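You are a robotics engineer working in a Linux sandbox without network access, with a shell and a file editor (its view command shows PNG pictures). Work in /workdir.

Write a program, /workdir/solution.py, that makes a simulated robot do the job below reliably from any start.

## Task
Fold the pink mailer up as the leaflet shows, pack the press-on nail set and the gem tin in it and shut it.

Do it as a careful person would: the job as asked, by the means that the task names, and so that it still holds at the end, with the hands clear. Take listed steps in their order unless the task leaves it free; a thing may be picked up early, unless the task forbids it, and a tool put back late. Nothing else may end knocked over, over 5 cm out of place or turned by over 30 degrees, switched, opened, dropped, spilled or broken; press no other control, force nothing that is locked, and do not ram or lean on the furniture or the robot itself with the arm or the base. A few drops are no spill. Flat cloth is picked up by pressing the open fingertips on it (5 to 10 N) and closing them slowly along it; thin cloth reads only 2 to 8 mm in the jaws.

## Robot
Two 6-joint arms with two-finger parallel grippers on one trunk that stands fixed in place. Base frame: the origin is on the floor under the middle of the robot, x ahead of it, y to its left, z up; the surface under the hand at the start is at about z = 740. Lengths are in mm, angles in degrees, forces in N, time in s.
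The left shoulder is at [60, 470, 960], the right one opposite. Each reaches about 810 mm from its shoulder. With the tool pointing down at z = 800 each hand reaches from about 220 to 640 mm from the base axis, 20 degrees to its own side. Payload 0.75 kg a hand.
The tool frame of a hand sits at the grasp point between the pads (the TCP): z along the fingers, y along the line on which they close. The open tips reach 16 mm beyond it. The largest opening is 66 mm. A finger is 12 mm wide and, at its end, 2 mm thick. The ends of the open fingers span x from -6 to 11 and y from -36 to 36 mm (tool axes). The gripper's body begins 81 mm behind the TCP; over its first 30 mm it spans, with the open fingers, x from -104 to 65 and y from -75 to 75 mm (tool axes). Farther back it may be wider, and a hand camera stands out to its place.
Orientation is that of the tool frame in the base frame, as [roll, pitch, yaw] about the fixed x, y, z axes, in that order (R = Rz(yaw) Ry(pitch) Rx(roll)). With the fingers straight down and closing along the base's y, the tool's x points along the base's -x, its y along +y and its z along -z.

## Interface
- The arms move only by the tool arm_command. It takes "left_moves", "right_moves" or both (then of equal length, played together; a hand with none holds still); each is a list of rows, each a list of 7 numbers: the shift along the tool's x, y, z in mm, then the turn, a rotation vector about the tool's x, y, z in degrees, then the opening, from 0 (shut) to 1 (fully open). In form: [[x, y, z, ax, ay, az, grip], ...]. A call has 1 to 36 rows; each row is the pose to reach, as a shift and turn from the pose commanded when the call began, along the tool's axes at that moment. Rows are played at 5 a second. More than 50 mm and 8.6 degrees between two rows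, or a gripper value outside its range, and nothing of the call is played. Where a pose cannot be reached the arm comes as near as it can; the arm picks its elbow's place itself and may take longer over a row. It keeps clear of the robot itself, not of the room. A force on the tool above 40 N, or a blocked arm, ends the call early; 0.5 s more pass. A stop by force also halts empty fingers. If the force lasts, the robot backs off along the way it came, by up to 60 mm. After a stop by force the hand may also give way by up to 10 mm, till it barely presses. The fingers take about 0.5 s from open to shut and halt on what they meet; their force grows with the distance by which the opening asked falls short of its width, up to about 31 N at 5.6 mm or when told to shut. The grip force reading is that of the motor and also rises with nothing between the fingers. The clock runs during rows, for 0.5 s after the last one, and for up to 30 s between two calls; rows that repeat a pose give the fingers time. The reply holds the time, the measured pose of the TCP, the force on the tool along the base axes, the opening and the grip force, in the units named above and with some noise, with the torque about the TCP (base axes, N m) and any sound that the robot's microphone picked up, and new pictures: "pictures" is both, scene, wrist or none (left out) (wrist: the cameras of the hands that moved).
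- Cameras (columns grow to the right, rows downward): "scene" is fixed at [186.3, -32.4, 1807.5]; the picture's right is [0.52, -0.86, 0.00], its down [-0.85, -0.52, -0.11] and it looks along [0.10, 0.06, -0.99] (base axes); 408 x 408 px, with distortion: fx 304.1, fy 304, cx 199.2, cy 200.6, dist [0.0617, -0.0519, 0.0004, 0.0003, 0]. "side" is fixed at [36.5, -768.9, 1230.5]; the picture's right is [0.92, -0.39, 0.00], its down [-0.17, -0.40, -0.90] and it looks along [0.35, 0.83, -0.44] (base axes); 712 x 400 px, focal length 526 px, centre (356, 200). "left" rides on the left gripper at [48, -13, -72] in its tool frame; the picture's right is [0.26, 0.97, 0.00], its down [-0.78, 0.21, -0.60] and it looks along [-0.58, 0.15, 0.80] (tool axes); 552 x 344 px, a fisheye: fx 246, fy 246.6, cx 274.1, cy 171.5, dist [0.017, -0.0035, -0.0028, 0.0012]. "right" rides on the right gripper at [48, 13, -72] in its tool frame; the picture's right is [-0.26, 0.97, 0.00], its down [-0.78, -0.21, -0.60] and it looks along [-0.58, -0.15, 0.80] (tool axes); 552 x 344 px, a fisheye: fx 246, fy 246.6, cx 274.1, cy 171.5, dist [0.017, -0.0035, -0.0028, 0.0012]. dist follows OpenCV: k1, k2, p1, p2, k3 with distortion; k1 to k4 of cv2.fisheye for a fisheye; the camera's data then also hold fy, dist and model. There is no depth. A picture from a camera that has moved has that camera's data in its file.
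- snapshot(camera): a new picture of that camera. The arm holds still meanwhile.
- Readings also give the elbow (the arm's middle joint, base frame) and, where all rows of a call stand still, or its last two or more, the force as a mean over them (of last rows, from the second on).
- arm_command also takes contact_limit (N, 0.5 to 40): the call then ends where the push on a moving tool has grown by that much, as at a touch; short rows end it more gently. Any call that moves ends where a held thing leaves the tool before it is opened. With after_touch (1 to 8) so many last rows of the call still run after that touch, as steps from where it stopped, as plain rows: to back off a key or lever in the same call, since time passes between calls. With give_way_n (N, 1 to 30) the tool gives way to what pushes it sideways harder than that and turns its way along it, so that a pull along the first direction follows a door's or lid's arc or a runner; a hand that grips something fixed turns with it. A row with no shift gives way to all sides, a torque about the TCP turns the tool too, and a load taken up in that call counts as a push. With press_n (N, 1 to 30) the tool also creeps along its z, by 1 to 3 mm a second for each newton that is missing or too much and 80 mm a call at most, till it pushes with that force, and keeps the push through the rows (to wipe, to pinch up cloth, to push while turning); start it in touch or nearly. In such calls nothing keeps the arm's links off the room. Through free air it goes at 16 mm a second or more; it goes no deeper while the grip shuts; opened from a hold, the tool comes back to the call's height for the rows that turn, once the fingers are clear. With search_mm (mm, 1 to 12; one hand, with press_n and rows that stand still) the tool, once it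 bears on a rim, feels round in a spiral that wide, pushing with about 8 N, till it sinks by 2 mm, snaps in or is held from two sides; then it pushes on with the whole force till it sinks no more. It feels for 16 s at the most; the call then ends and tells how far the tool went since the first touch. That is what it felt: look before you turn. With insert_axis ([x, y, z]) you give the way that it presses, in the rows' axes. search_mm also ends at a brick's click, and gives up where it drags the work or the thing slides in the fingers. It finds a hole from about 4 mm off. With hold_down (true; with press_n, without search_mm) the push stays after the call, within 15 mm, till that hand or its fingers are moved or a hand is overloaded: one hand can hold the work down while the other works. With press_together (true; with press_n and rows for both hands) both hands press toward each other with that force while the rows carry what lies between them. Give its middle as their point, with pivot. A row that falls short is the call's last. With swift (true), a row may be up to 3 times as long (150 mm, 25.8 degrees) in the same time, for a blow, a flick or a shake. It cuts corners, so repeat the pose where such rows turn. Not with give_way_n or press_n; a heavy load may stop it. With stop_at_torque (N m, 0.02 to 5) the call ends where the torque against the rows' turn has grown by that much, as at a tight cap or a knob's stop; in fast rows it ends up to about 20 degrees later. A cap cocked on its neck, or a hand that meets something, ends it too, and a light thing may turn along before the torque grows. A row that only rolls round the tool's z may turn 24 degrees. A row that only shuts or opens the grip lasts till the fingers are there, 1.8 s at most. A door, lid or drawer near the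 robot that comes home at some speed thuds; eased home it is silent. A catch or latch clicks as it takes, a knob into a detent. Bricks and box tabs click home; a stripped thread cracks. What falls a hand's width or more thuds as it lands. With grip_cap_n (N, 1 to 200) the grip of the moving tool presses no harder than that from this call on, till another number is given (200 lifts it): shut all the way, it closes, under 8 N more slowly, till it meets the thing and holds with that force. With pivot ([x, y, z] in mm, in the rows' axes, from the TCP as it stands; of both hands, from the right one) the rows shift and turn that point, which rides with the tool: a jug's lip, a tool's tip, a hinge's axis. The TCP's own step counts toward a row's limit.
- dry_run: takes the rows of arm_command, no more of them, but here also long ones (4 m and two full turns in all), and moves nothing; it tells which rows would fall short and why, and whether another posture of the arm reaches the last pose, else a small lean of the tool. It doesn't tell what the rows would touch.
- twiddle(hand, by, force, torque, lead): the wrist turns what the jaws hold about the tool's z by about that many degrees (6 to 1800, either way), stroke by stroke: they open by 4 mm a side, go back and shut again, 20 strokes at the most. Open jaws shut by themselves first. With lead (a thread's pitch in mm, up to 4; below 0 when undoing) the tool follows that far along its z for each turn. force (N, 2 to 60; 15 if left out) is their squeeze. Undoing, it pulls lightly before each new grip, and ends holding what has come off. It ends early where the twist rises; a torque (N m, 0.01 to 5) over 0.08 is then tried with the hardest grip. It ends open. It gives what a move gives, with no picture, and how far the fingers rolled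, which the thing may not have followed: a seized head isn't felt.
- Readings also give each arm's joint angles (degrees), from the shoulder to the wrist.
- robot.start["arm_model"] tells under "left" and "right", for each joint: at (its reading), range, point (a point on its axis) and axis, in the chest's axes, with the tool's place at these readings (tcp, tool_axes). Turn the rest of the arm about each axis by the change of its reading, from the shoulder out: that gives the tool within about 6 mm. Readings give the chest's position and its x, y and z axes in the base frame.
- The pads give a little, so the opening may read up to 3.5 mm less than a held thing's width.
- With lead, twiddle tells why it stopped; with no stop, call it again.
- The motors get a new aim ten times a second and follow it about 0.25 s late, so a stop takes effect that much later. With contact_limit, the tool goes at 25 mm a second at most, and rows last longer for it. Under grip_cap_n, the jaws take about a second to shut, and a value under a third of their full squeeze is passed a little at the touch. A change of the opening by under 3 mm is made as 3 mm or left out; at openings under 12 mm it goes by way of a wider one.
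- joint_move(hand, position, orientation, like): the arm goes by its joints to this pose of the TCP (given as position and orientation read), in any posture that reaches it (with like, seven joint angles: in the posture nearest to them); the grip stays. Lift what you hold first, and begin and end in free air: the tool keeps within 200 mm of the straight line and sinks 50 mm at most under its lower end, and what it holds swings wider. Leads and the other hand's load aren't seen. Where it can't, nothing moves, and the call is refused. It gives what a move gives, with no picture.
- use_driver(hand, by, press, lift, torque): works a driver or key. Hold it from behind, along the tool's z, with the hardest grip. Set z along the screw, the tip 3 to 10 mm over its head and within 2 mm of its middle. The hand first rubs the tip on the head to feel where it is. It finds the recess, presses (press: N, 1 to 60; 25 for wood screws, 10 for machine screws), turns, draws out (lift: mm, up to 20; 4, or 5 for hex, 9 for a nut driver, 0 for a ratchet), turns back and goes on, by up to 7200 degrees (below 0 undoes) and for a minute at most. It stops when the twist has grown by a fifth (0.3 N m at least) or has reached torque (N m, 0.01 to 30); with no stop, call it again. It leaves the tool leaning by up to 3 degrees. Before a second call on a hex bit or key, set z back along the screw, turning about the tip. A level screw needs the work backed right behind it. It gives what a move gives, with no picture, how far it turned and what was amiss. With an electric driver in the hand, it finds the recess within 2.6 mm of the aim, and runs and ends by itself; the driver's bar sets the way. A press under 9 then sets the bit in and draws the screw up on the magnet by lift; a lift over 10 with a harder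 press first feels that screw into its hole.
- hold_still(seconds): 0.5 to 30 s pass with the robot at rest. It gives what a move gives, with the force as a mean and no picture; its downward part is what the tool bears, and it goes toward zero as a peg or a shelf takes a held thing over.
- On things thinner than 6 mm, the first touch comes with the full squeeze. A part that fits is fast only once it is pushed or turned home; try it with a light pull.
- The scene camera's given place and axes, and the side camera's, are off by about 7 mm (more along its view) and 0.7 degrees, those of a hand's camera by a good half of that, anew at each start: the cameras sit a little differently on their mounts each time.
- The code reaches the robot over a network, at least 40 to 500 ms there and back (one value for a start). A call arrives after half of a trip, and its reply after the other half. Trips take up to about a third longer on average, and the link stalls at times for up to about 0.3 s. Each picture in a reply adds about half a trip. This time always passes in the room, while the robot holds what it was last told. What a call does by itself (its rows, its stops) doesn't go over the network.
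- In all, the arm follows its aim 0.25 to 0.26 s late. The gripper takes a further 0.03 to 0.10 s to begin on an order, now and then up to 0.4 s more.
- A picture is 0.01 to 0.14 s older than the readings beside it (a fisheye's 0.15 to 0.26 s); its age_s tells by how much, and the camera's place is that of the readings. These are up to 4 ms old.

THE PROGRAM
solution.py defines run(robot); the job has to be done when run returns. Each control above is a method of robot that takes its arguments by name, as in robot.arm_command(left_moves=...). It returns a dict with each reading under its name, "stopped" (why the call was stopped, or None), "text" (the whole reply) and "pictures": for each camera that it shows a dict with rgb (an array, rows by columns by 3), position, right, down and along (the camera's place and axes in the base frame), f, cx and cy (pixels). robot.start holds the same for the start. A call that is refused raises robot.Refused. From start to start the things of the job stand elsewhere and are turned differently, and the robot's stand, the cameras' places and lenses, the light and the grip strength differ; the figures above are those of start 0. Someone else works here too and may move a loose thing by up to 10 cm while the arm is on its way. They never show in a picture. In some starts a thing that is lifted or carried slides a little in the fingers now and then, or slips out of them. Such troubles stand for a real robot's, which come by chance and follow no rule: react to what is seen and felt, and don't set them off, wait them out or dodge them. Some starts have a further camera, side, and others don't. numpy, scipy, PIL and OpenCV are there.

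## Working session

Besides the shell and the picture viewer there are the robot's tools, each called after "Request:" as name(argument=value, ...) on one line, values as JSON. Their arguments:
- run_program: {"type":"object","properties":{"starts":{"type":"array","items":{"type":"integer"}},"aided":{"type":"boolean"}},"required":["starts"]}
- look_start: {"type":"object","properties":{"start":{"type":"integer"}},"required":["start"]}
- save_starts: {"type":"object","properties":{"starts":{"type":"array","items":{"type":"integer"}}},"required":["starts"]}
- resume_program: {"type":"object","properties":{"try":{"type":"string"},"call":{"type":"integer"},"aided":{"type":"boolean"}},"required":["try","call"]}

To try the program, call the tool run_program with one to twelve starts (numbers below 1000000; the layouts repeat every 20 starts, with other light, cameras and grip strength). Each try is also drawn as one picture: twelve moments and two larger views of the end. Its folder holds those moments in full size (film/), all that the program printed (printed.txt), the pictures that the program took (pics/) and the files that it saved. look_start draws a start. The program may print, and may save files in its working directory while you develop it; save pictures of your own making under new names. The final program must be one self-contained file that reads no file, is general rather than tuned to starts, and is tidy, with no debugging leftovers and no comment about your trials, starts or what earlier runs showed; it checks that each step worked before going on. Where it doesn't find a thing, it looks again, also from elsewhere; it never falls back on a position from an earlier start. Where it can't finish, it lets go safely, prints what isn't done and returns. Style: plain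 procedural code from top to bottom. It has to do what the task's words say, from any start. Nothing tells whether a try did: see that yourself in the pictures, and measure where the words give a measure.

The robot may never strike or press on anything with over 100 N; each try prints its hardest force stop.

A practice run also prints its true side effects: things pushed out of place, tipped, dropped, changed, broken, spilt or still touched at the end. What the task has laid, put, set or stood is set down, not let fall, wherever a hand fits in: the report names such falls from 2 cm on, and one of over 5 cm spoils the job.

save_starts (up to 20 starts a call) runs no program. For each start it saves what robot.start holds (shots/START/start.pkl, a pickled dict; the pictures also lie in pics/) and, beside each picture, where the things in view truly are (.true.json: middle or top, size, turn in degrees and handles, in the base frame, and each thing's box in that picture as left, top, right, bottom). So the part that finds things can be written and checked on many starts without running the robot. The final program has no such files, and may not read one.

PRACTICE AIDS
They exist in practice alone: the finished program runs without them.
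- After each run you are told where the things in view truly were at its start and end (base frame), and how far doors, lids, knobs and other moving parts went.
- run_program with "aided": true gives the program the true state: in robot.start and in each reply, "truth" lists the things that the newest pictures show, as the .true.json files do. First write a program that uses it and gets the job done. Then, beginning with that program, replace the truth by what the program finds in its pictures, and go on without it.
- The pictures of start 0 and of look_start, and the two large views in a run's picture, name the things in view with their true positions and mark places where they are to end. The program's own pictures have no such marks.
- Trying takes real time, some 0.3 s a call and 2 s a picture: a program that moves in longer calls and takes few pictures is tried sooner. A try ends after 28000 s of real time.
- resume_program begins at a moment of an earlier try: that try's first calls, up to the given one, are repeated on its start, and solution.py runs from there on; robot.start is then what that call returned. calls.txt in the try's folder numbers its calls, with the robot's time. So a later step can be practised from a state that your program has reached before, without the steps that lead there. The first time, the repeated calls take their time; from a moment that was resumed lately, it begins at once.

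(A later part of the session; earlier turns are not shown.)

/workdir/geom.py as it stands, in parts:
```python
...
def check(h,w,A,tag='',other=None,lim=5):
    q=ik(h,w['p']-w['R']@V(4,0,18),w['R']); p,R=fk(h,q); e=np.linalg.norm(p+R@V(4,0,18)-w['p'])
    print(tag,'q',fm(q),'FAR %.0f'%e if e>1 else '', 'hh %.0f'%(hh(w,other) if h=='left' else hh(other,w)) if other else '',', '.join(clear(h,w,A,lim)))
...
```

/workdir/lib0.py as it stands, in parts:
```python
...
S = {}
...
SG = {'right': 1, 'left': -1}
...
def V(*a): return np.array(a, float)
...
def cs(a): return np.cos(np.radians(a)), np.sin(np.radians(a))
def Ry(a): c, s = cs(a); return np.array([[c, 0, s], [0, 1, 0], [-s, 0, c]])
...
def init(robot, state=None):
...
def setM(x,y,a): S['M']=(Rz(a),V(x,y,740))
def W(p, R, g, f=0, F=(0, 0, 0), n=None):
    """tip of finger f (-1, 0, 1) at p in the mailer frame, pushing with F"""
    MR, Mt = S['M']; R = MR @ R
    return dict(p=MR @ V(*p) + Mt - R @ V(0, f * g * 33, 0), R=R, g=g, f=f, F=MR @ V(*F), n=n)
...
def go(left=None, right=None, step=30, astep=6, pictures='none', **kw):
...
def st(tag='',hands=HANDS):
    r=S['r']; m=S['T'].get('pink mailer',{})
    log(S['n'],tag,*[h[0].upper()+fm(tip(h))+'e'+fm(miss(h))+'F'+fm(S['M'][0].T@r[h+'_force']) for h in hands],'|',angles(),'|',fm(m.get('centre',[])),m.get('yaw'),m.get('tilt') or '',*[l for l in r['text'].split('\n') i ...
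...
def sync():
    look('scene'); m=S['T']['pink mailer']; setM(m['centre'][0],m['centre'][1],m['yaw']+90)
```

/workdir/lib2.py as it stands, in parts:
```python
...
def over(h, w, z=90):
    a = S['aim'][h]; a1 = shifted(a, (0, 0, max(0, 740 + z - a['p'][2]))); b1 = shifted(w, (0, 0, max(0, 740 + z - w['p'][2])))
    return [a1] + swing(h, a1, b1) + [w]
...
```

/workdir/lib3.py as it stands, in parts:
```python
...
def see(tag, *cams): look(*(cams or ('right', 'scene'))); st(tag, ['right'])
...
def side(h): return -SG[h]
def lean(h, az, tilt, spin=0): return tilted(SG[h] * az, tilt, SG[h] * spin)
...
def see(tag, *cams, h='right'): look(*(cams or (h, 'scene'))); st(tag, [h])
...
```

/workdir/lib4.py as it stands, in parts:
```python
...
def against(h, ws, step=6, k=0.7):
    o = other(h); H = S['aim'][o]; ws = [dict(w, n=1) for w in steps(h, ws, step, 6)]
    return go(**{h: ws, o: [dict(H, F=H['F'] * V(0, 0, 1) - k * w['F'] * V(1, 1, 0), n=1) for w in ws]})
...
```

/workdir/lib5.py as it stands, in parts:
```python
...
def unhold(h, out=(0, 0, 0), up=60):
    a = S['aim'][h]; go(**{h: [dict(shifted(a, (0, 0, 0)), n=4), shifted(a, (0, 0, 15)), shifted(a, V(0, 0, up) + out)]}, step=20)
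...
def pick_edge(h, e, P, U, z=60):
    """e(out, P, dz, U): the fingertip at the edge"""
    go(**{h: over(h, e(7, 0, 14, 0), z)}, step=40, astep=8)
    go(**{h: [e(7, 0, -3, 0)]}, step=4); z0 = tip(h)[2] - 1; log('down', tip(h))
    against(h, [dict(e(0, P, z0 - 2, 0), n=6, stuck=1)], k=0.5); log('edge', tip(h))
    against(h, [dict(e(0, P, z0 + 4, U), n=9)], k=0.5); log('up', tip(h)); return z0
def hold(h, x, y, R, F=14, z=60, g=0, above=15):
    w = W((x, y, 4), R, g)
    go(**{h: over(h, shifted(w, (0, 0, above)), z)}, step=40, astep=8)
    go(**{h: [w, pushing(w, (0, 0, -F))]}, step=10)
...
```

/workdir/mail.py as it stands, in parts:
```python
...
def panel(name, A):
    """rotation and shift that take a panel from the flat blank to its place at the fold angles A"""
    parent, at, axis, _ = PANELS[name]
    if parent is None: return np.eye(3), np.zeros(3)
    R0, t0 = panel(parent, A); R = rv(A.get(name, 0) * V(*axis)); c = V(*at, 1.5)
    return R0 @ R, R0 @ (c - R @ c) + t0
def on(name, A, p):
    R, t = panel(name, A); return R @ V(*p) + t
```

```bash
cd /workdir && cat >> lib5.py <<'EOF'
def hemR(h, t): return Ry(-10) @ lean(h, 90, t, 180)
def floor_hold(h, F=20): hold(h, 2, side(h) * 30, hemR(h, 20), F=F, z=110); sync(); st('hold')
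def sflap(h, a, out=0, P=0, dz=0, U=0, deep=0, g=1):
    """the outer pad on the free edge of the side flap"""
    s = side(h); c, n = cs(a); r = 123.7 + out
    return W((np.interp(a, [40, 80], [-24, -12]), s * (88.3 + r * c - 0.16 * deep), 1 + r * n + dz - deep), Ry(-np.interp(a, [30, 70], [0, 10])) @ lean(h, 90, 9, 180), g, SG[h], F=V(0, -s * c, -n) * P + V(0, -s * n, c) * U)
def raise_flap(h, a, F=1, out=0):
    """shut fingers behind the side flap, their flank on its free edge"""
    s = side(h); c, n = cs(a); t = 12; L = 24; m = V(0, s * cs(t)[0], -cs(t)[1])
    return W(V(-2, s * (88.3 + 124 * c), 124 * n) + V(0, -s * cs(t)[1], -cs(t)[0]) * L + m * (4 + 0.375 * L + out), hemR(h, t), 0, F=V(0, -s * n, c) * F)
def hem(h, b, r=36, gap=None, F=1.5):
    """the inner fingertip on the inner wall, folded by b in all"""
    s = side(h); A = {('outer', s): 91, ('top', s): min(b, 88), ('inner', s): b - min(b, 88)}
    p = on(('inner', s), A, (-2, s * (154.1 + r), -np.interp(b, [0, 40, 90, 130], [7, 3, 1, 0]))); t = np.interp(b, [0, 60, 110, 170], [12, 5, 5, 0])
    gap = gap or (np.interp(b, [0, 60], [0, 50]) if b < 60 else min(66, 90 - s * p[1] + np.interp(b, [90, 130, 170], [10, 4, 0])))
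    return W(p, hemR(h, t), gap / 66, -SG[h], F=panel(('inner', s), A)[0][:, 2] * F * (b < 130))
def roller(h, z, gap, F=0, t=61, L=16):
    R = lean(h, 90, t, 90); d = V(5 + 0.286 * L, 0, -L)
    return W(V(0, side(h) * 85, z) - R @ d, R, gap / 66, F=(0, 0, -F))
EOF
cat > p1.py <<'EOF'
from geom import *
for f in '2345': exec(open('lib%s.py'%f).read())
setM(390,0,0); h='left'
H=W((2,-30,3),hemR('right',20),0)
A0={'back':90,'front':90,**{(k,s):89 for k in ('fear','bear') for s in (1,-1)}}
check('right',H,A0,'hold',lim=12)
for a in (0,42): check(h,sflap(h,a),{**A0,('outer',1):a},'lift%d'%a,H,lim=8)
for a in (15,60,90): check(h,sflap(h,a,deep=16,g=0.6),{**A0,('outer',1):a},'push%d'%a,H,lim=8)
for z,g,a in ((58,66,72),(54,50,82),(49,36,90)):
    H=roller('right',z,g); check('right',H,{**A0,'back':a,'front':a},'roller',lim=12)
for a in (45,60,90): check(h,raise_flap(h,a),{**A0,('outer',1):a},'raise%d'%a,H,lim=8)
for b in (0,20,40,60,90,130,170,179): w=hem(h,b); check(h,w,{**A0,('outer',1):91,('top',1):min(b,88),('inner',1):b-min(b,88)},'hem%d g%.0f'%(b,w['g']*66),H,lim=8)
EOF
python p1.py | cut -c1-200
```

```text
hold q (51 42 90 11 27 -139)   rail/front 10, rail/fearR 11, eye/lid 3, eye/wingR 3, tip+1/floor 0, fin+1/floor 6, fin+1/front 6, fin+1/fearR 2, fin+1/bearR 10, tip-1/floor 0, fin-1/floor 9, fin-1/fro
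lift0 q (40 30 110 12 35 -149)  hh 105 tip-1/innerL 0
lift42 q (45 21 104 6 46 -139)  hh 94 tip-1/innerL 0
push15 q (40 28 110 12 37 -149)  hh 111 tip+1/innerL 0, tip-1/innerL 6, fin-1/innerL 0
push60 q (48 22 102 1 44 -133)  hh 86 tip-1/innerL 1, fin-1/innerL 0
push90 q (53 28 89 -3 50 -126)  hh 31 tip-1/innerL 0, fin-1/innerL 0
roller q (33 38 109 101 48 -143)   tip+1/fearR 6, fin+1/fearR 0, tip-1/bearR 6, fin-1/bearR 0
roller q (33 39 109 101 48 -143)   rail/wingR 0, tip+1/fearR 6, fin+1/fearR 0, tip-1/bearR 6, fin-1/bearR 0, fin-1/wingR 11
roller q (33 39 109 102 48 -144)   rail/wingR 0, tip+1/fearR 6, fin+1/fearR 0, tip-1/bearR 6, fin-1/bearR 0, fin-1/wingR 3
raise45 q (40 20 114 6 30 -146)  hh 218 fin+1/innerL 0
raise60 q (43 20 109 4 35 -141)  hh 206 fin+1/innerL 0
raise90 q (49 25 97 1 42 -133)  hh 144 tip+1/innerL 1, fin+1/innerL 0, tip-1/innerL 6
hem0 g0 q (49 25 96 1 43 -133)  hh 143 tip+1/innerL 2, fin+1/innerL 0, tip-1/innerL 7
hem20 g17 q (50 27 92 -2 47 -129)  hh 130 tip+1/innerL 1, fin+1/innerL 3
hem40 g33 q (52 30 89 -4 49 -127)  hh 119 tip+1/innerL 0, fin+1/innerL 5
hem60 g48 q (53 32 87 -6 51 -124)  hh 113 tip+1/innerL 0, fin+1/innerL 8
hem90 g56 q (53 35 87 -7 48 -124)  hh 102 tip+1/innerL 0
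hem130 g42 q (53 38 86 -8 47 -122)  hh 94 tip+1/innerL 0, fin+1/innerL 7, tip-1/fearL 7, tip-1/bearL 7, tip-1/outerL 5, fin-1/fearL 7, fin-1/outerL 6, fin-1/topL 8
hem170 g17 q (54 40 86 -11 49 -120)  hh 88 tip+1/innerL 0, fin+1/topL 7, fin+1/innerL 2, tip-1/fearL 3, tip-1/bearL 3, tip-1/outerL 1, fin-1/fearL 3, fin-1/bearL 3, fin-1/outerL 1, fin-1/topL 3
hem179 g11 q (53 40 86 -11 49 -120)  hh 90 tip+1/fearL 5, tip+1/bearL 5, tip+1/outerL 7, tip+1/innerL 0, fin+1/fearL 5, fin+1/bearL 5, fin+1/outerL 7, fin+1/topL 1, fin+1/innerL 0, tip-1/fearL 3, tip-
```

```bash
cd /workdir && cat >> lib5.py <<'EOF'
def floor_hold(h, F=20): hold(h, 0, side(h) * 28, hemR(h, 17), F=F, z=120); sync(); st('hold')
def roller(h, z, gap, F=0, t=61, L=15):
    R = lean(h, 82, t, 82); d = V(5 + 0.286 * L, 0, -L)
    return W(V(0, side(h) * 85, z) - R @ d, R, gap / 66, F=(0, 0, -F))
def lift_flap(h):
    P = 8; z0 = pick_edge(h, lambda out, P, dz, U: sflap(h, 0, out, P, dz, U), P, 1, 90)
    against(h, [sflap(h, a, 0, P, z0, 1) for a in range(4, 43, 3)], 9, k=0.5); see('lifted', h, h=h)
    against(h, [sflap(h, 36, 0, 3), sflap(h, 28), sflap(h, 20, 6), sflap(h, 13, 10, deep=16, g=0.75)], 12, k=0.5); see('left', h, h=h)
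    against(h, [sflap(h, a, 0, U=1.2, deep=16, g=0.75) for a in range(13, 86, 6)], 15, k=0.5); see('raised', h, 'scene', h=h)
    go(**{h: [sflap(h, a, deep=16, g=0.75) for a in (75, 60, 45)] + [sflap(h, 42, 10, deep=0, g=0.75), sflap(h, 42, 10, deep=-40, g=0.75)]}); see('rest', h, h=h)
EOF
cat > e33.py <<'EOF'
def main(robot):
    init(robot,(38,192)); h='left'; o='right'
    unhold(o,(0,0,80)); floor_hold(o); lift_flap(h)
    unhold(o,(0,0,0),130); sync(); st('free')
    go(right=over(o,roller(o,80,66),120),step=40,astep=8); go(right=[roller(o,60,66)],step=10); see('over',o,'side')
    go(right=[dict(roller(o,57,60,6),n=4),dict(roller(o,53,46,10),n=5),dict(roller(o,50,36,12),n=5)]); see('rolled',o,'side','scene'); sync()
    go(left=over(h,raise_flap(h,45,0,10),130)); go(left=[raise_flap(h,a) for a in range(45,92,9)]); see('a90',h,'side',h=h)
    for part in ((10,20,30,40,50,60),(75,90,100,110,120,130),(140,150,160,170)):
        go(left=[hem(h,b) for b in part],step=10); see('b%d'%part[-1],h,'scene',h=h)
    go(left=[dict(hem(h,179,gap=9),n=5),dict(hem(h,179,gap=6),n=4)]); see('pinch %.1f %.1f'%(S['r']['left_opening'],S['r']['left_finger_force']),h,'scene','side',h=h)
EOF
./mk e33.py
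```

```text
(no output)
```

Request:
resume_program(try="038_start18", call=192, aided=true)

```text
start 18: the program ran to its end; ended at 472 s after 47 calls; force stops 0; side effects: order box left side is still touched; order box left inner is still touched; order box right front ear is still touched; order box right back ear is still touched; picture: runs/039_start18/film.png
truly, at the start (base frame, mm): pink mailer middle [347.0, 48.0, 741.0], turned -82.0 degrees; press-on nail set middle [299.0, -318.0, 748.0], turned -120.0 degrees; pink mailer inside top [351.0, 49.0, 743.0], turned -82.0 degrees; gem tin middle [313.0, 308.0, 748.0], turned -62.0 degrees; pink mailer right inner wall middle [373.0, -133.0, 741.0], turned to -0.0 degrees (shut 90.0, open 0.0); pink mailer right wall top middle [369.0, -101.0, 741.0], turned to -0.0 degrees (shut 90.0, open 0.0); pink mailer right outer wall middle [364.0, -69.0, 741.0], turned to -0.0 degrees (shut 90.0, open 0.0); pink mailer right front ear middle [284.0, -70.0, 741.0], turned to -0.0 degrees (shut 90.0, open 0.0); pink mailer right back ear middle [441.0, -47.0, 741.0], turned to 0.0 degrees (shut 90.0, open 0.0); pink mailer left wall top middle [325.0, 197.0, 741.0], turned to -0.0 degrees (shut 90.0, open 0.0); pink mailer left inner wall middle [321.0, 229.0, 741.0], turned to -0.0 degrees (shut 90.0, open 0.0); pink mailer left outer wall middle [330.0, 165.0, 741.0], turned to -0.0 degrees (shut 90.0, open 0.0); pink mailer left back ear middle [410.0, 166.0, 741.0], turned to 0.0 degrees (shut 90.0, open 0.0); pink mailer right lid wing middle [520.0, -26.0, 741.0], turned to 0.0 degrees (shut 90.0, open 0.0); pink mailer left front ear middle [253.0, 143.0, 741.0], turned to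 -0.0 degrees (shut 90.0, open 0.0); pink mailer left lid wing middle [492.0, 169.0, 741.0], turned to 0.0 degrees (shut 90.0, open 0.0)
truly, at the end (base frame, mm): pink mailer middle [391.0, -4.0, 741.0], turned -96.0 degrees; press-on nail set middle [299.0, -318.0, 748.0], turned -120.0 degrees; pink mailer inside top [395.0, -4.0, 743.0], turned -96.0 degrees; gem tin middle [313.0, 308.0, 748.0], turned -62.0 degrees; pink mailer left inner wall middle [400.0, 77.0, 774.0], turned to 112.7 degrees (shut 90.0, open 0.0); pink mailer left outer wall middle [400.0, 84.0, 771.0], turned to 90.3 degrees (shut 90.0, open 0.0); pink mailer left wall top middle [400.0, 80.0, 802.0], turned to 67.2 degrees (shut 90.0, open 0.0); pink mailer left front ear middle [367.0, 84.0, 773.0], turned to 89.9 degrees (shut 90.0, open 0.0); pink mailer left back ear middle [430.0, 77.0, 770.0], turned to 89.8 degrees (shut 90.0, open 0.0); pink mailer right back ear middle [412.0, -86.0, 770.0], turned to 104.4 degrees (shut 90.0, open 0.0); pink mailer right front ear middle [348.0, -84.0, 773.0], turned to 92.4 degrees (shut 90.0, open 0.0); pink mailer right lid wing middle [436.0, -108.0, 851.0], turned to 0.0 degrees (shut 90.0, open 0.0); pink mailer right outer wall middle [378.0, -121.0, 742.0], turned to 0.0 degrees (shut 90.0, open 0.0); pink mailer left lid wing middle [458.0, 88.0, 850.0], turned to -0.5 degrees (shut 90.0, open 0.0); pink mailer back wall middle [443.0, -10.0, 771.0], turned to 88.1 degrees (shut 90.0, open 0.0); pink mailer front wall middle [335.0, 2.0, 770.0], turned to 80.9 degrees (shut 90.0, open 0.0)
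truly, parts that move: pink mailer right inner wall turns from 90 (shut) to 0 (open) degrees: -0 at the start, -0 to 0.1 on the way, 0.1 at the end; pink mailer right wall top turns from 90 (shut) to 0 (open) degrees: -0 at the start, -0 to 0.6 on the way, 0.6 at the end; pink mailer right outer wall turns from 90 (shut) to 0 (open) degrees: -0 at the start, -0.1 to 1 on the way, 0 at the end; pink mailer right front ear turns from 90 (shut) to 0 (open) degrees: -0 at the start, -38.7 to 160 on the way, 92.4 at the end; pink mailer right back ear turns from 90 (shut) to 0 (open) degrees: 0 at the start, 0 to 104.4 on the way, 104.4 at the end; pink mailer left wall top turns from 90 (shut) to 0 (open) degrees: -0 at the start, -0 to 67.6 on the way, 67.2 at the end; pink mailer left inner wall turns from 90 (shut) to 0 (open) degrees: -0 at the start, -0 to 112.7 on the way, 112.7 at the end; pink mailer left outer wall turns from 90 (shut) to 0 (open) degrees: -0 at the start, -0 to 90.4 on the way, 90.3 at the end
```

```bash
cd /workdir && cat runs/039*/log.txt | grep -v WARN | cut -c1-190
```

```text
197 hold L(-20 144 71)e(-2 -1 1)F(5 -2 -4) R(2 -35 5)e(3 -6 1)F(-5 -6 25) | fw=74 bw=69 l=-2 lfe=91 lbe=86 rfe=89 rbe=89 | (389 -3 741) -96.0 
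down [-25.2 217.8   0.1]
edge [-25.3 210.7   0.1]
up [-25.7 210.5   5.1]
204 lifted L(-29 176 78)e(-5 -7 -1)F(2 2 -4) | fw=74 bw=69 l=-2 low=30 lwt=16 liw=13 lfe=91 lbe=86 rfe=89 rbe=89 | (389 -3 741) -96.0 
206 left L(-26 215 16)e(-2 -1 1)F(1 -1 3) | fw=74 bw=69 l=-2 low=9 lwt=3 lfe=91 lbe=86 rfe=89 rbe=89 | (389 -3 741) -96.0 
209 raised L(-12 97 109)e(-0 0 1)F(-6 8 2) | fw=74 bw=69 l=-2 low=79 lwt=10 liw=7 lfe=91 lbe=86 rfe=89 rbe=89 | (389 -2 741) -96.0 
211 rest L(-25 194 131)e(-1 -0 0)F(1 -1 -5) | fw=74 bw=69 l=-2 low=79 lwt=4 lfe=91 lbe=86 rfe=89 rbe=89 | (389 -2 741) -96.0 
213 free L(-24 193 132)e(-1 -0 2)F(1 -2 -5) R(3 -35 130)e(4 -5 -4)F(1 1 -6) | fw=74 bw=69 l=-2 low=39 lwt=4 lfe=91 lbe=86 rfe=89 rbe=89 | (389 -2 741) -96.0 
217 over R(6 -70 63)e(4 -3 2)F(-5 -3 5) | fw=74 bw=69 l=-2 low=39 lwt=4 lfe=91 lbe=86 rfe=89 rbe=89 | (389 -2 741) -96.0 
221 rolled R(3 -66 55)e(1 1 4)F(-6 -4 21) | fw=80 bw=88 l=-2 low=39 lwt=4 lfe=91 lbe=86 rfe=89 rbe=100 | (389 -2 741) -96.0 
226 a90 L(-3 96 100)e(-1 0 2)F(-7 8 1) | fw=80 bw=88 l=-2 low=82 lwt=9 liw=6 lfe=91 lbe=88 rfe=90 rbe=102 | (390 -3 741) -96.0 
229 b60 L(-2 52 87)e(-0 0 3)F(-6 8 2) | fw=80 bw=88 l=-2 low=90 lwt=45 liw=14 lfe=91 lbe=90 rfe=91 rbe=102 | (390 -3 741) -96.0 
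232 b130 L(-1 50 42)e(1 -2 4)F(-6 8 5) | fw=81 bw=88 l=-2 low=90 lwt=68 liw=60 lfe=90 lbe=90 rfe=91 rbe=103 | (390 -3 741) -96.0 
235 b170 L(-1 72 29)e(1 -2 4)F(-4 6 4) | fw=81 bw=88 l=-2 low=89 lwt=67 liw=101 lfe=89 lbe=89 rfe=92 rbe=104 | (391 -4 741) -96.0 
239 pinch 8.4 15.4 L(-1 79 28)e(1 2 4)F(-7 9 6) | fw=81 bw=88 l=-2 low=90 lwt=67 liw=113 lfe=90 lbe=90 rfe=92 rbe=104 | (391 -4 741) -96.0 
```

```bash
cd /workdir && ls && cat lib0.py
```

```text
cal0.py
e1.py
e10.py
e11.py
e12.py
e13.py
e14.py
e15.py
e16.py
e17.py
e18.py
e19.py
e2.py
e20.py
e21.py
e22.py
e23.py
e24.py
e25.py
e26.py
e27.py
e28.py
e29.py
e3.py
e30.py
e31.py
e32.py
e33.py
e4.py
e5.py
e6.py
e7.py
fit0.py
fit3.pkl
g.py
geom.py
jt.py
kin.py
lib0.py
lib1.py
lib2.py
lib3.py
lib4.py
lib5.py
mail.py
mk
outl.npz
outl.py
p1.py
p2.py
pics
runs
shots
solution.py
start0
stiff.py
tail.py
tools.py
v
vw.py
import numpy as np, cv2, pickle, time, os
from scipy.spatial.transform import Rotation as Rot
np.set_printoptions(precision=1, suppress=True, linewidth=200)
S = {}
HANDS = ('left', 'right')
SG = {'right': 1, 'left': -1}
KP = np.array([85, 265, 227, 78, 60, 15.])
FRIC = np.array([0.3, 0.6, 0.45, 0.25, 0.25, 0.3])
SAG = np.array([0, -0.25, 0.15, 0, 0, 0])
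def log(*a):
    with open('log.txt', 'a') as f: print(*a, file=f)
def rpy(o): return Rot.from_euler('xyz', o, degrees=True).as_matrix()
def rv(v): return Rot.from_rotvec(np.asarray(v, float), degrees=True).as_matrix()
def torv(R): return Rot.from_matrix(R).as_rotvec(degrees=True)
def V(*a): return np.array(a, float)
def unit(v): return np.asarray(v, float) / np.linalg.norm(v)
def cs(a): return np.cos(np.radians(a)), np.sin(np.radians(a))
def Ry(a): c, s = cs(a); return np.array([[c, 0, s], [0, 1, 0], [-s, 0, c]])
def Rz(a): c, s = cs(a); return np.array([[c, -s, 0], [s, c, 0], [0, 0, 1]])
def Rx(a): c, s = cs(a); return np.array([[1, 0, 0], [0, c, -s], [0, s, c]])
DOWN = Ry(180)
def tilted(az, tilt, spin=0):
    c, s = cs(az)
    return rv(tilt * V(s, -c, 0)) @ Rz(spin) @ DOWN
def chain(h, q):
    s = SG[h]; sh = V(60, -470 * s, 960.2)
    A = Rz(s * q[0]); B = A @ Ry(q[1]); el = sh + B @ [59.55, 0, 300]; C = B @ Ry(q[2]); w = el + C @ [0, 0, 300]; D = C @ Rz(s * q[3]); R = D @ Ry(q[4]) @ Rz(s * q[5])
    return w + R @ [0, 0, 199.75], R, np.array([sh, sh, el, w, w, w]), np.array([[0, 0, s], A[:, 1], A[:, 1], s * C[:, 2], D[:, 1], s * R[:, 2]])
def fk(h, q): return chain(h, q)[:2]
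def ik(h, p, R):
    s = SG[h]; w = p - R @ [0, 0, 199.75] - [60, -470 * s, 960.2]
    a = np.degrees(np.arctan2(w[1], w[0])); L1 = np.hypot(59.55, 300); off = np.arctan2(59.55, 300)
    e = np.arccos(np.clip((w @ w - L1 * L1 - 300 ** 2) / (600 * L1), -1, 1)); q3 = np.degrees(e + off)
    q1 = np.degrees(np.arctan2(np.hypot(w[0], w[1]), w[2]) - np.arctan2(300 * np.sin(e), L1 + 300 * np.cos(e)) - off)
    M = (Rz(a) @ Ry(q1 + q3)).T @ R
    return np.r_[s * a, q1, q3, np.degrees([s * np.arctan2(M[1, 2], M[0, 2]), np.arccos(np.clip(M[2, 2], -1, 1)), s * np.arctan2(M[2, 1], -M[2, 0])])]
CAL={'right':(V(-0.03,0,0,1.78,-3.27,1.72),V(.34,.74,-.78),V(-5.8,-5.5,4.8)),'left':(V(-0.2,-0.3,-0.31,1.33,0.57,-0.34),V(-.43,.22,.02),V(-.3,.5,1))}
C0=V(350,0,740)
def true_of(h,q):
    dq,br,bt=CAL[h]; p,R=fk(h,q+dq); B=rv(br); return B@(p-C0)+C0+bt,B@R
def joints_for(h,p,R):
    dq,br,bt=CAL[h]; B=rv(br); return ik(h,B.T@(p-C0-bt)+C0,B.T@R)-dq
def pose(h, r=None):
    r = r or S['r']
    return np.array(r[h + '_position'], float), rpy(r[h + '_orientation'])
def init(robot, state=None):
    S['robot'] = robot; S['r'] = robot.start; S['n'] = 0; S['T'] = {}
    S['cmd'] = {h: pose(h) for h in HANDS}
    S['aim'] = {}
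    for h in HANDS:
        p, R = true_of(h, ik(h, *pose(h))); S['aim'][h] = dict(p=p + R @ V(4, 0, 18), R=R, g=min(1, robot.start[h + '_opening'] / 66), f=0, F=np.zeros(3))
    S['lag'] = {h: np.zeros(6) for h in HANDS}; S['q'] = {h: ik(h, *pose(h)) for h in HANDS}
    if state:
        import glob
        d = pickle.load(open(glob.glob('/workdir/runs/%03d_*/log.pkl' % state[0])[0], 'rb'))
        S.update([e[1] for e in d if e[1]['n'] == state[1]][-1])
    S['log'] = []; note(robot.start); keep('start', robot.start)
def keep(tag, r):
    import copy
    S['log'].append((tag, copy.deepcopy({k: v for k, v in S.items() if k not in ('log', 'robot', 'r')}), {**{k: v for k, v in S['r'].items() if k != 'pictures'}, **r}))
def note(r):
    for t in r.get('truth', []) or []: S['T'][t['name']] = t
def call(name, **kw):
    r = getattr(S['robot'], name)(**kw); S['n'] += 1
    if 'left_position' in r: S['r'] = r
    note(r); keep(name, r)
    return r
def setM(x,y,a): S['M']=(Rz(a),V(x,y,740))
def W(p, R, g, f=0, F=(0, 0, 0), n=None):
    """tip of finger f (-1, 0, 1) at p in the mailer frame, pushing with F"""
    MR, Mt = S['M']; R = MR @ R
    return dict(p=MR @ V(*p) + Mt - R @ V(0, f * g * 33, 0), R=R, g=g, f=f, F=MR @ V(*F), n=n)
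def steps(h, wps, step, astep):
    a = S['aim'][h]; out = []
    for b in wps:
        v = torv(a['R'].T @ b['R'])
        k = b['n'] or max(1, int(np.ceil(max(np.linalg.norm(b['p'] - a['p']) / step, np.linalg.norm(v) / astep, np.linalg.norm(b['F'] - a['F']) / 3))))
        for u in np.arange(1, k + 1) / k:
            out.append(dict(b, R=a['R'] @ rv(v * u), **{key: a[key] + (b[key] - a[key]) * u for key in ('p', 'F', 'g')}))
        a = b
    return out
def command(h, a):
    q = joints_for(h, a['p'] - a['R'] @ V(4, 0, 18), a['R'])
    if (q[4] < 12 or q[2] < 30 or abs(q[5]) > 170 or abs(q[3]) > 170 or q[1] > 68) and S.get('warned') != S['n']: S['warned'] = S['n']; log('WARN', S['n'], h, q)
    S['lag'][h] = np.clip(S['lag'][h] + (q - S['q'][h]) / 0.4 * (not a.get('stuck')), -1, 1); S['q'][h] = q; S['aim'][h] = a
    p, R, pts, ax = chain(h, q); at = p + R @ V(4, a['f'] * a['g'] * 33, 18)
    tau = np.sum(ax * np.cross((at - pts) / 1000, a['F']), 1)
    return fk(h, q + S['lag'][h] * FRIC + SAG + np.degrees(tau / KP))
def between(a, b):
    turn = {h: torv(a[h][1].T @ b[h][1]) for h in HANDS}
    k = int(max(max(np.linalg.norm(b[h][0] - a[h][0]) / 49, np.linalg.norm(turn[h]) / 8.4) for h in HANDS)) + 1
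    return [{h: (a[h][0] + (b[h][0] - a[h][0]) * u, a[h][1] @ rv(turn[h] * u), b[h][2]) for h in HANDS} for u in np.arange(1, k + 1) / k]
def go(left=None, right=None, step=30, astep=6, pictures='none', **kw):
    seq = {h: steps(h, w or [dict(S['aim'][h], n=1)], step, astep) for h, w in (('left', left), ('right', right))}
    path = [{h: (*command(h, s[min(i, len(s) - 1)]), s[min(i, len(s) - 1)]['g']) for h, s in seq.items()} for i in range(max(len(s) for s in seq.values()))]
    while path:
        rows = []; which = []
        for i, row in enumerate(path):
            new = between(rows[-1] if rows else S['cmd'], row); rows += new; which += [i] * len(new)
        args = {}; n = min(36, len(rows))
        for h in HANDS:
            p0, R0 = S['cmd'][h]; part = [row[h] for row in rows[:n]]
            if dict(left=left, right=right)[h] or np.linalg.norm(part[-1][0] - p0) > 0.2:
                args[h + '_moves'] = [[float(x) for x in np.r_[R0.T @ (p - p0), torv(R0.T @ R), np.clip(g, 0, 1)]] for p, R, g in part]; S['cmd'][h] = part[-1][:2]
        r = call('arm_command', pictures=pictures if n == len(rows) else 'none', **args, **kw)
        short = [l for l in r['text'].split('\n') if 'out of reach' in l]
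        if r['stopped']: S['cmd'] = {h: pose(h) for h in HANDS}
        if r['stopped'] and 'left the tool' in r['stopped']:
            path = path[which[int(r['stopped'].split('row ')[1].split()[0]) - 1]:]; log('left tool', S['n'])
            continue
        if r['stopped'] or short:
            log('STOPPED', S['n'], (r['stopped'] or '')[:90], [l[:10] + l[58:] for l in short])
            for h, w in (('left', left), ('right', right)):
                if w: S['cmd'][h] = pose(h); S['q'][h] = ik(h, *pose(h)); p, R = true_of(h, S['q'][h]); S['aim'][h] = dict(S['aim'][h], p=p + R @ V(4, 0, 18), R=R, F=np.zeros(3))
            break
        path = path[which[n]:] if n < len(rows) else []
    return r
def snap(c): return call('snapshot', camera=c)
def dump(): pickle.dump(S['log'], open('log.pkl', 'wb'))
def tip(h,f=None):
    f = S['aim'][h]['f'] if f is None else f
    MR,Mt=S['M']; p,R=true_of(h,ik(h,*pose(h))); return MR.T@(p+R@V(4,f*S['r'][h+'_opening']/2,18)-Mt)
def miss(h):
    p,R=true_of(h,ik(h,*pose(h))); return S['M'][0].T@(p+R@V(4,0,18)-S['aim'][h]['p'])
def angles():
    ks=['front wall','back wall','lid','tuck flap']+[a+' '+b for a in ('left','right') for b in ('outer wall','wall top','inner wall','front ear','back ear','lid wing')]
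    return ' '.join('%s=%.0f'%(''.join(w[0] for w in k.split()),S['T']['pink mailer '+k]['now']) for k in ks if 'pink mailer '+k in S['T'] and abs(S['T']['pink mailer '+k]['now'])>1.5)
def fm(v): return '('+' '.join('%.0f'%x for x in v)+')'
def st(tag='',hands=HANDS):
    r=S['r']; m=S['T'].get('pink mailer',{})
    log(S['n'],tag,*[h[0].upper()+fm(tip(h))+'e'+fm(miss(h))+'F'+fm(S['M'][0].T@r[h+'_force']) for h in hands],'|',angles(),'|',fm(m.get('centre',[])),m.get('yaw'),m.get('tilt') or '',*[l for l in r['text'].split('\n') if 'sound' in l or 'hear' in l])
def look(*cams):
    for c in cams or ('side','scene'): snap(c)
def sync():
    look('scene'); m=S['T']['pink mailer']; setM(m['centre'][0],m['centre'][1],m['yaw']+90)
```

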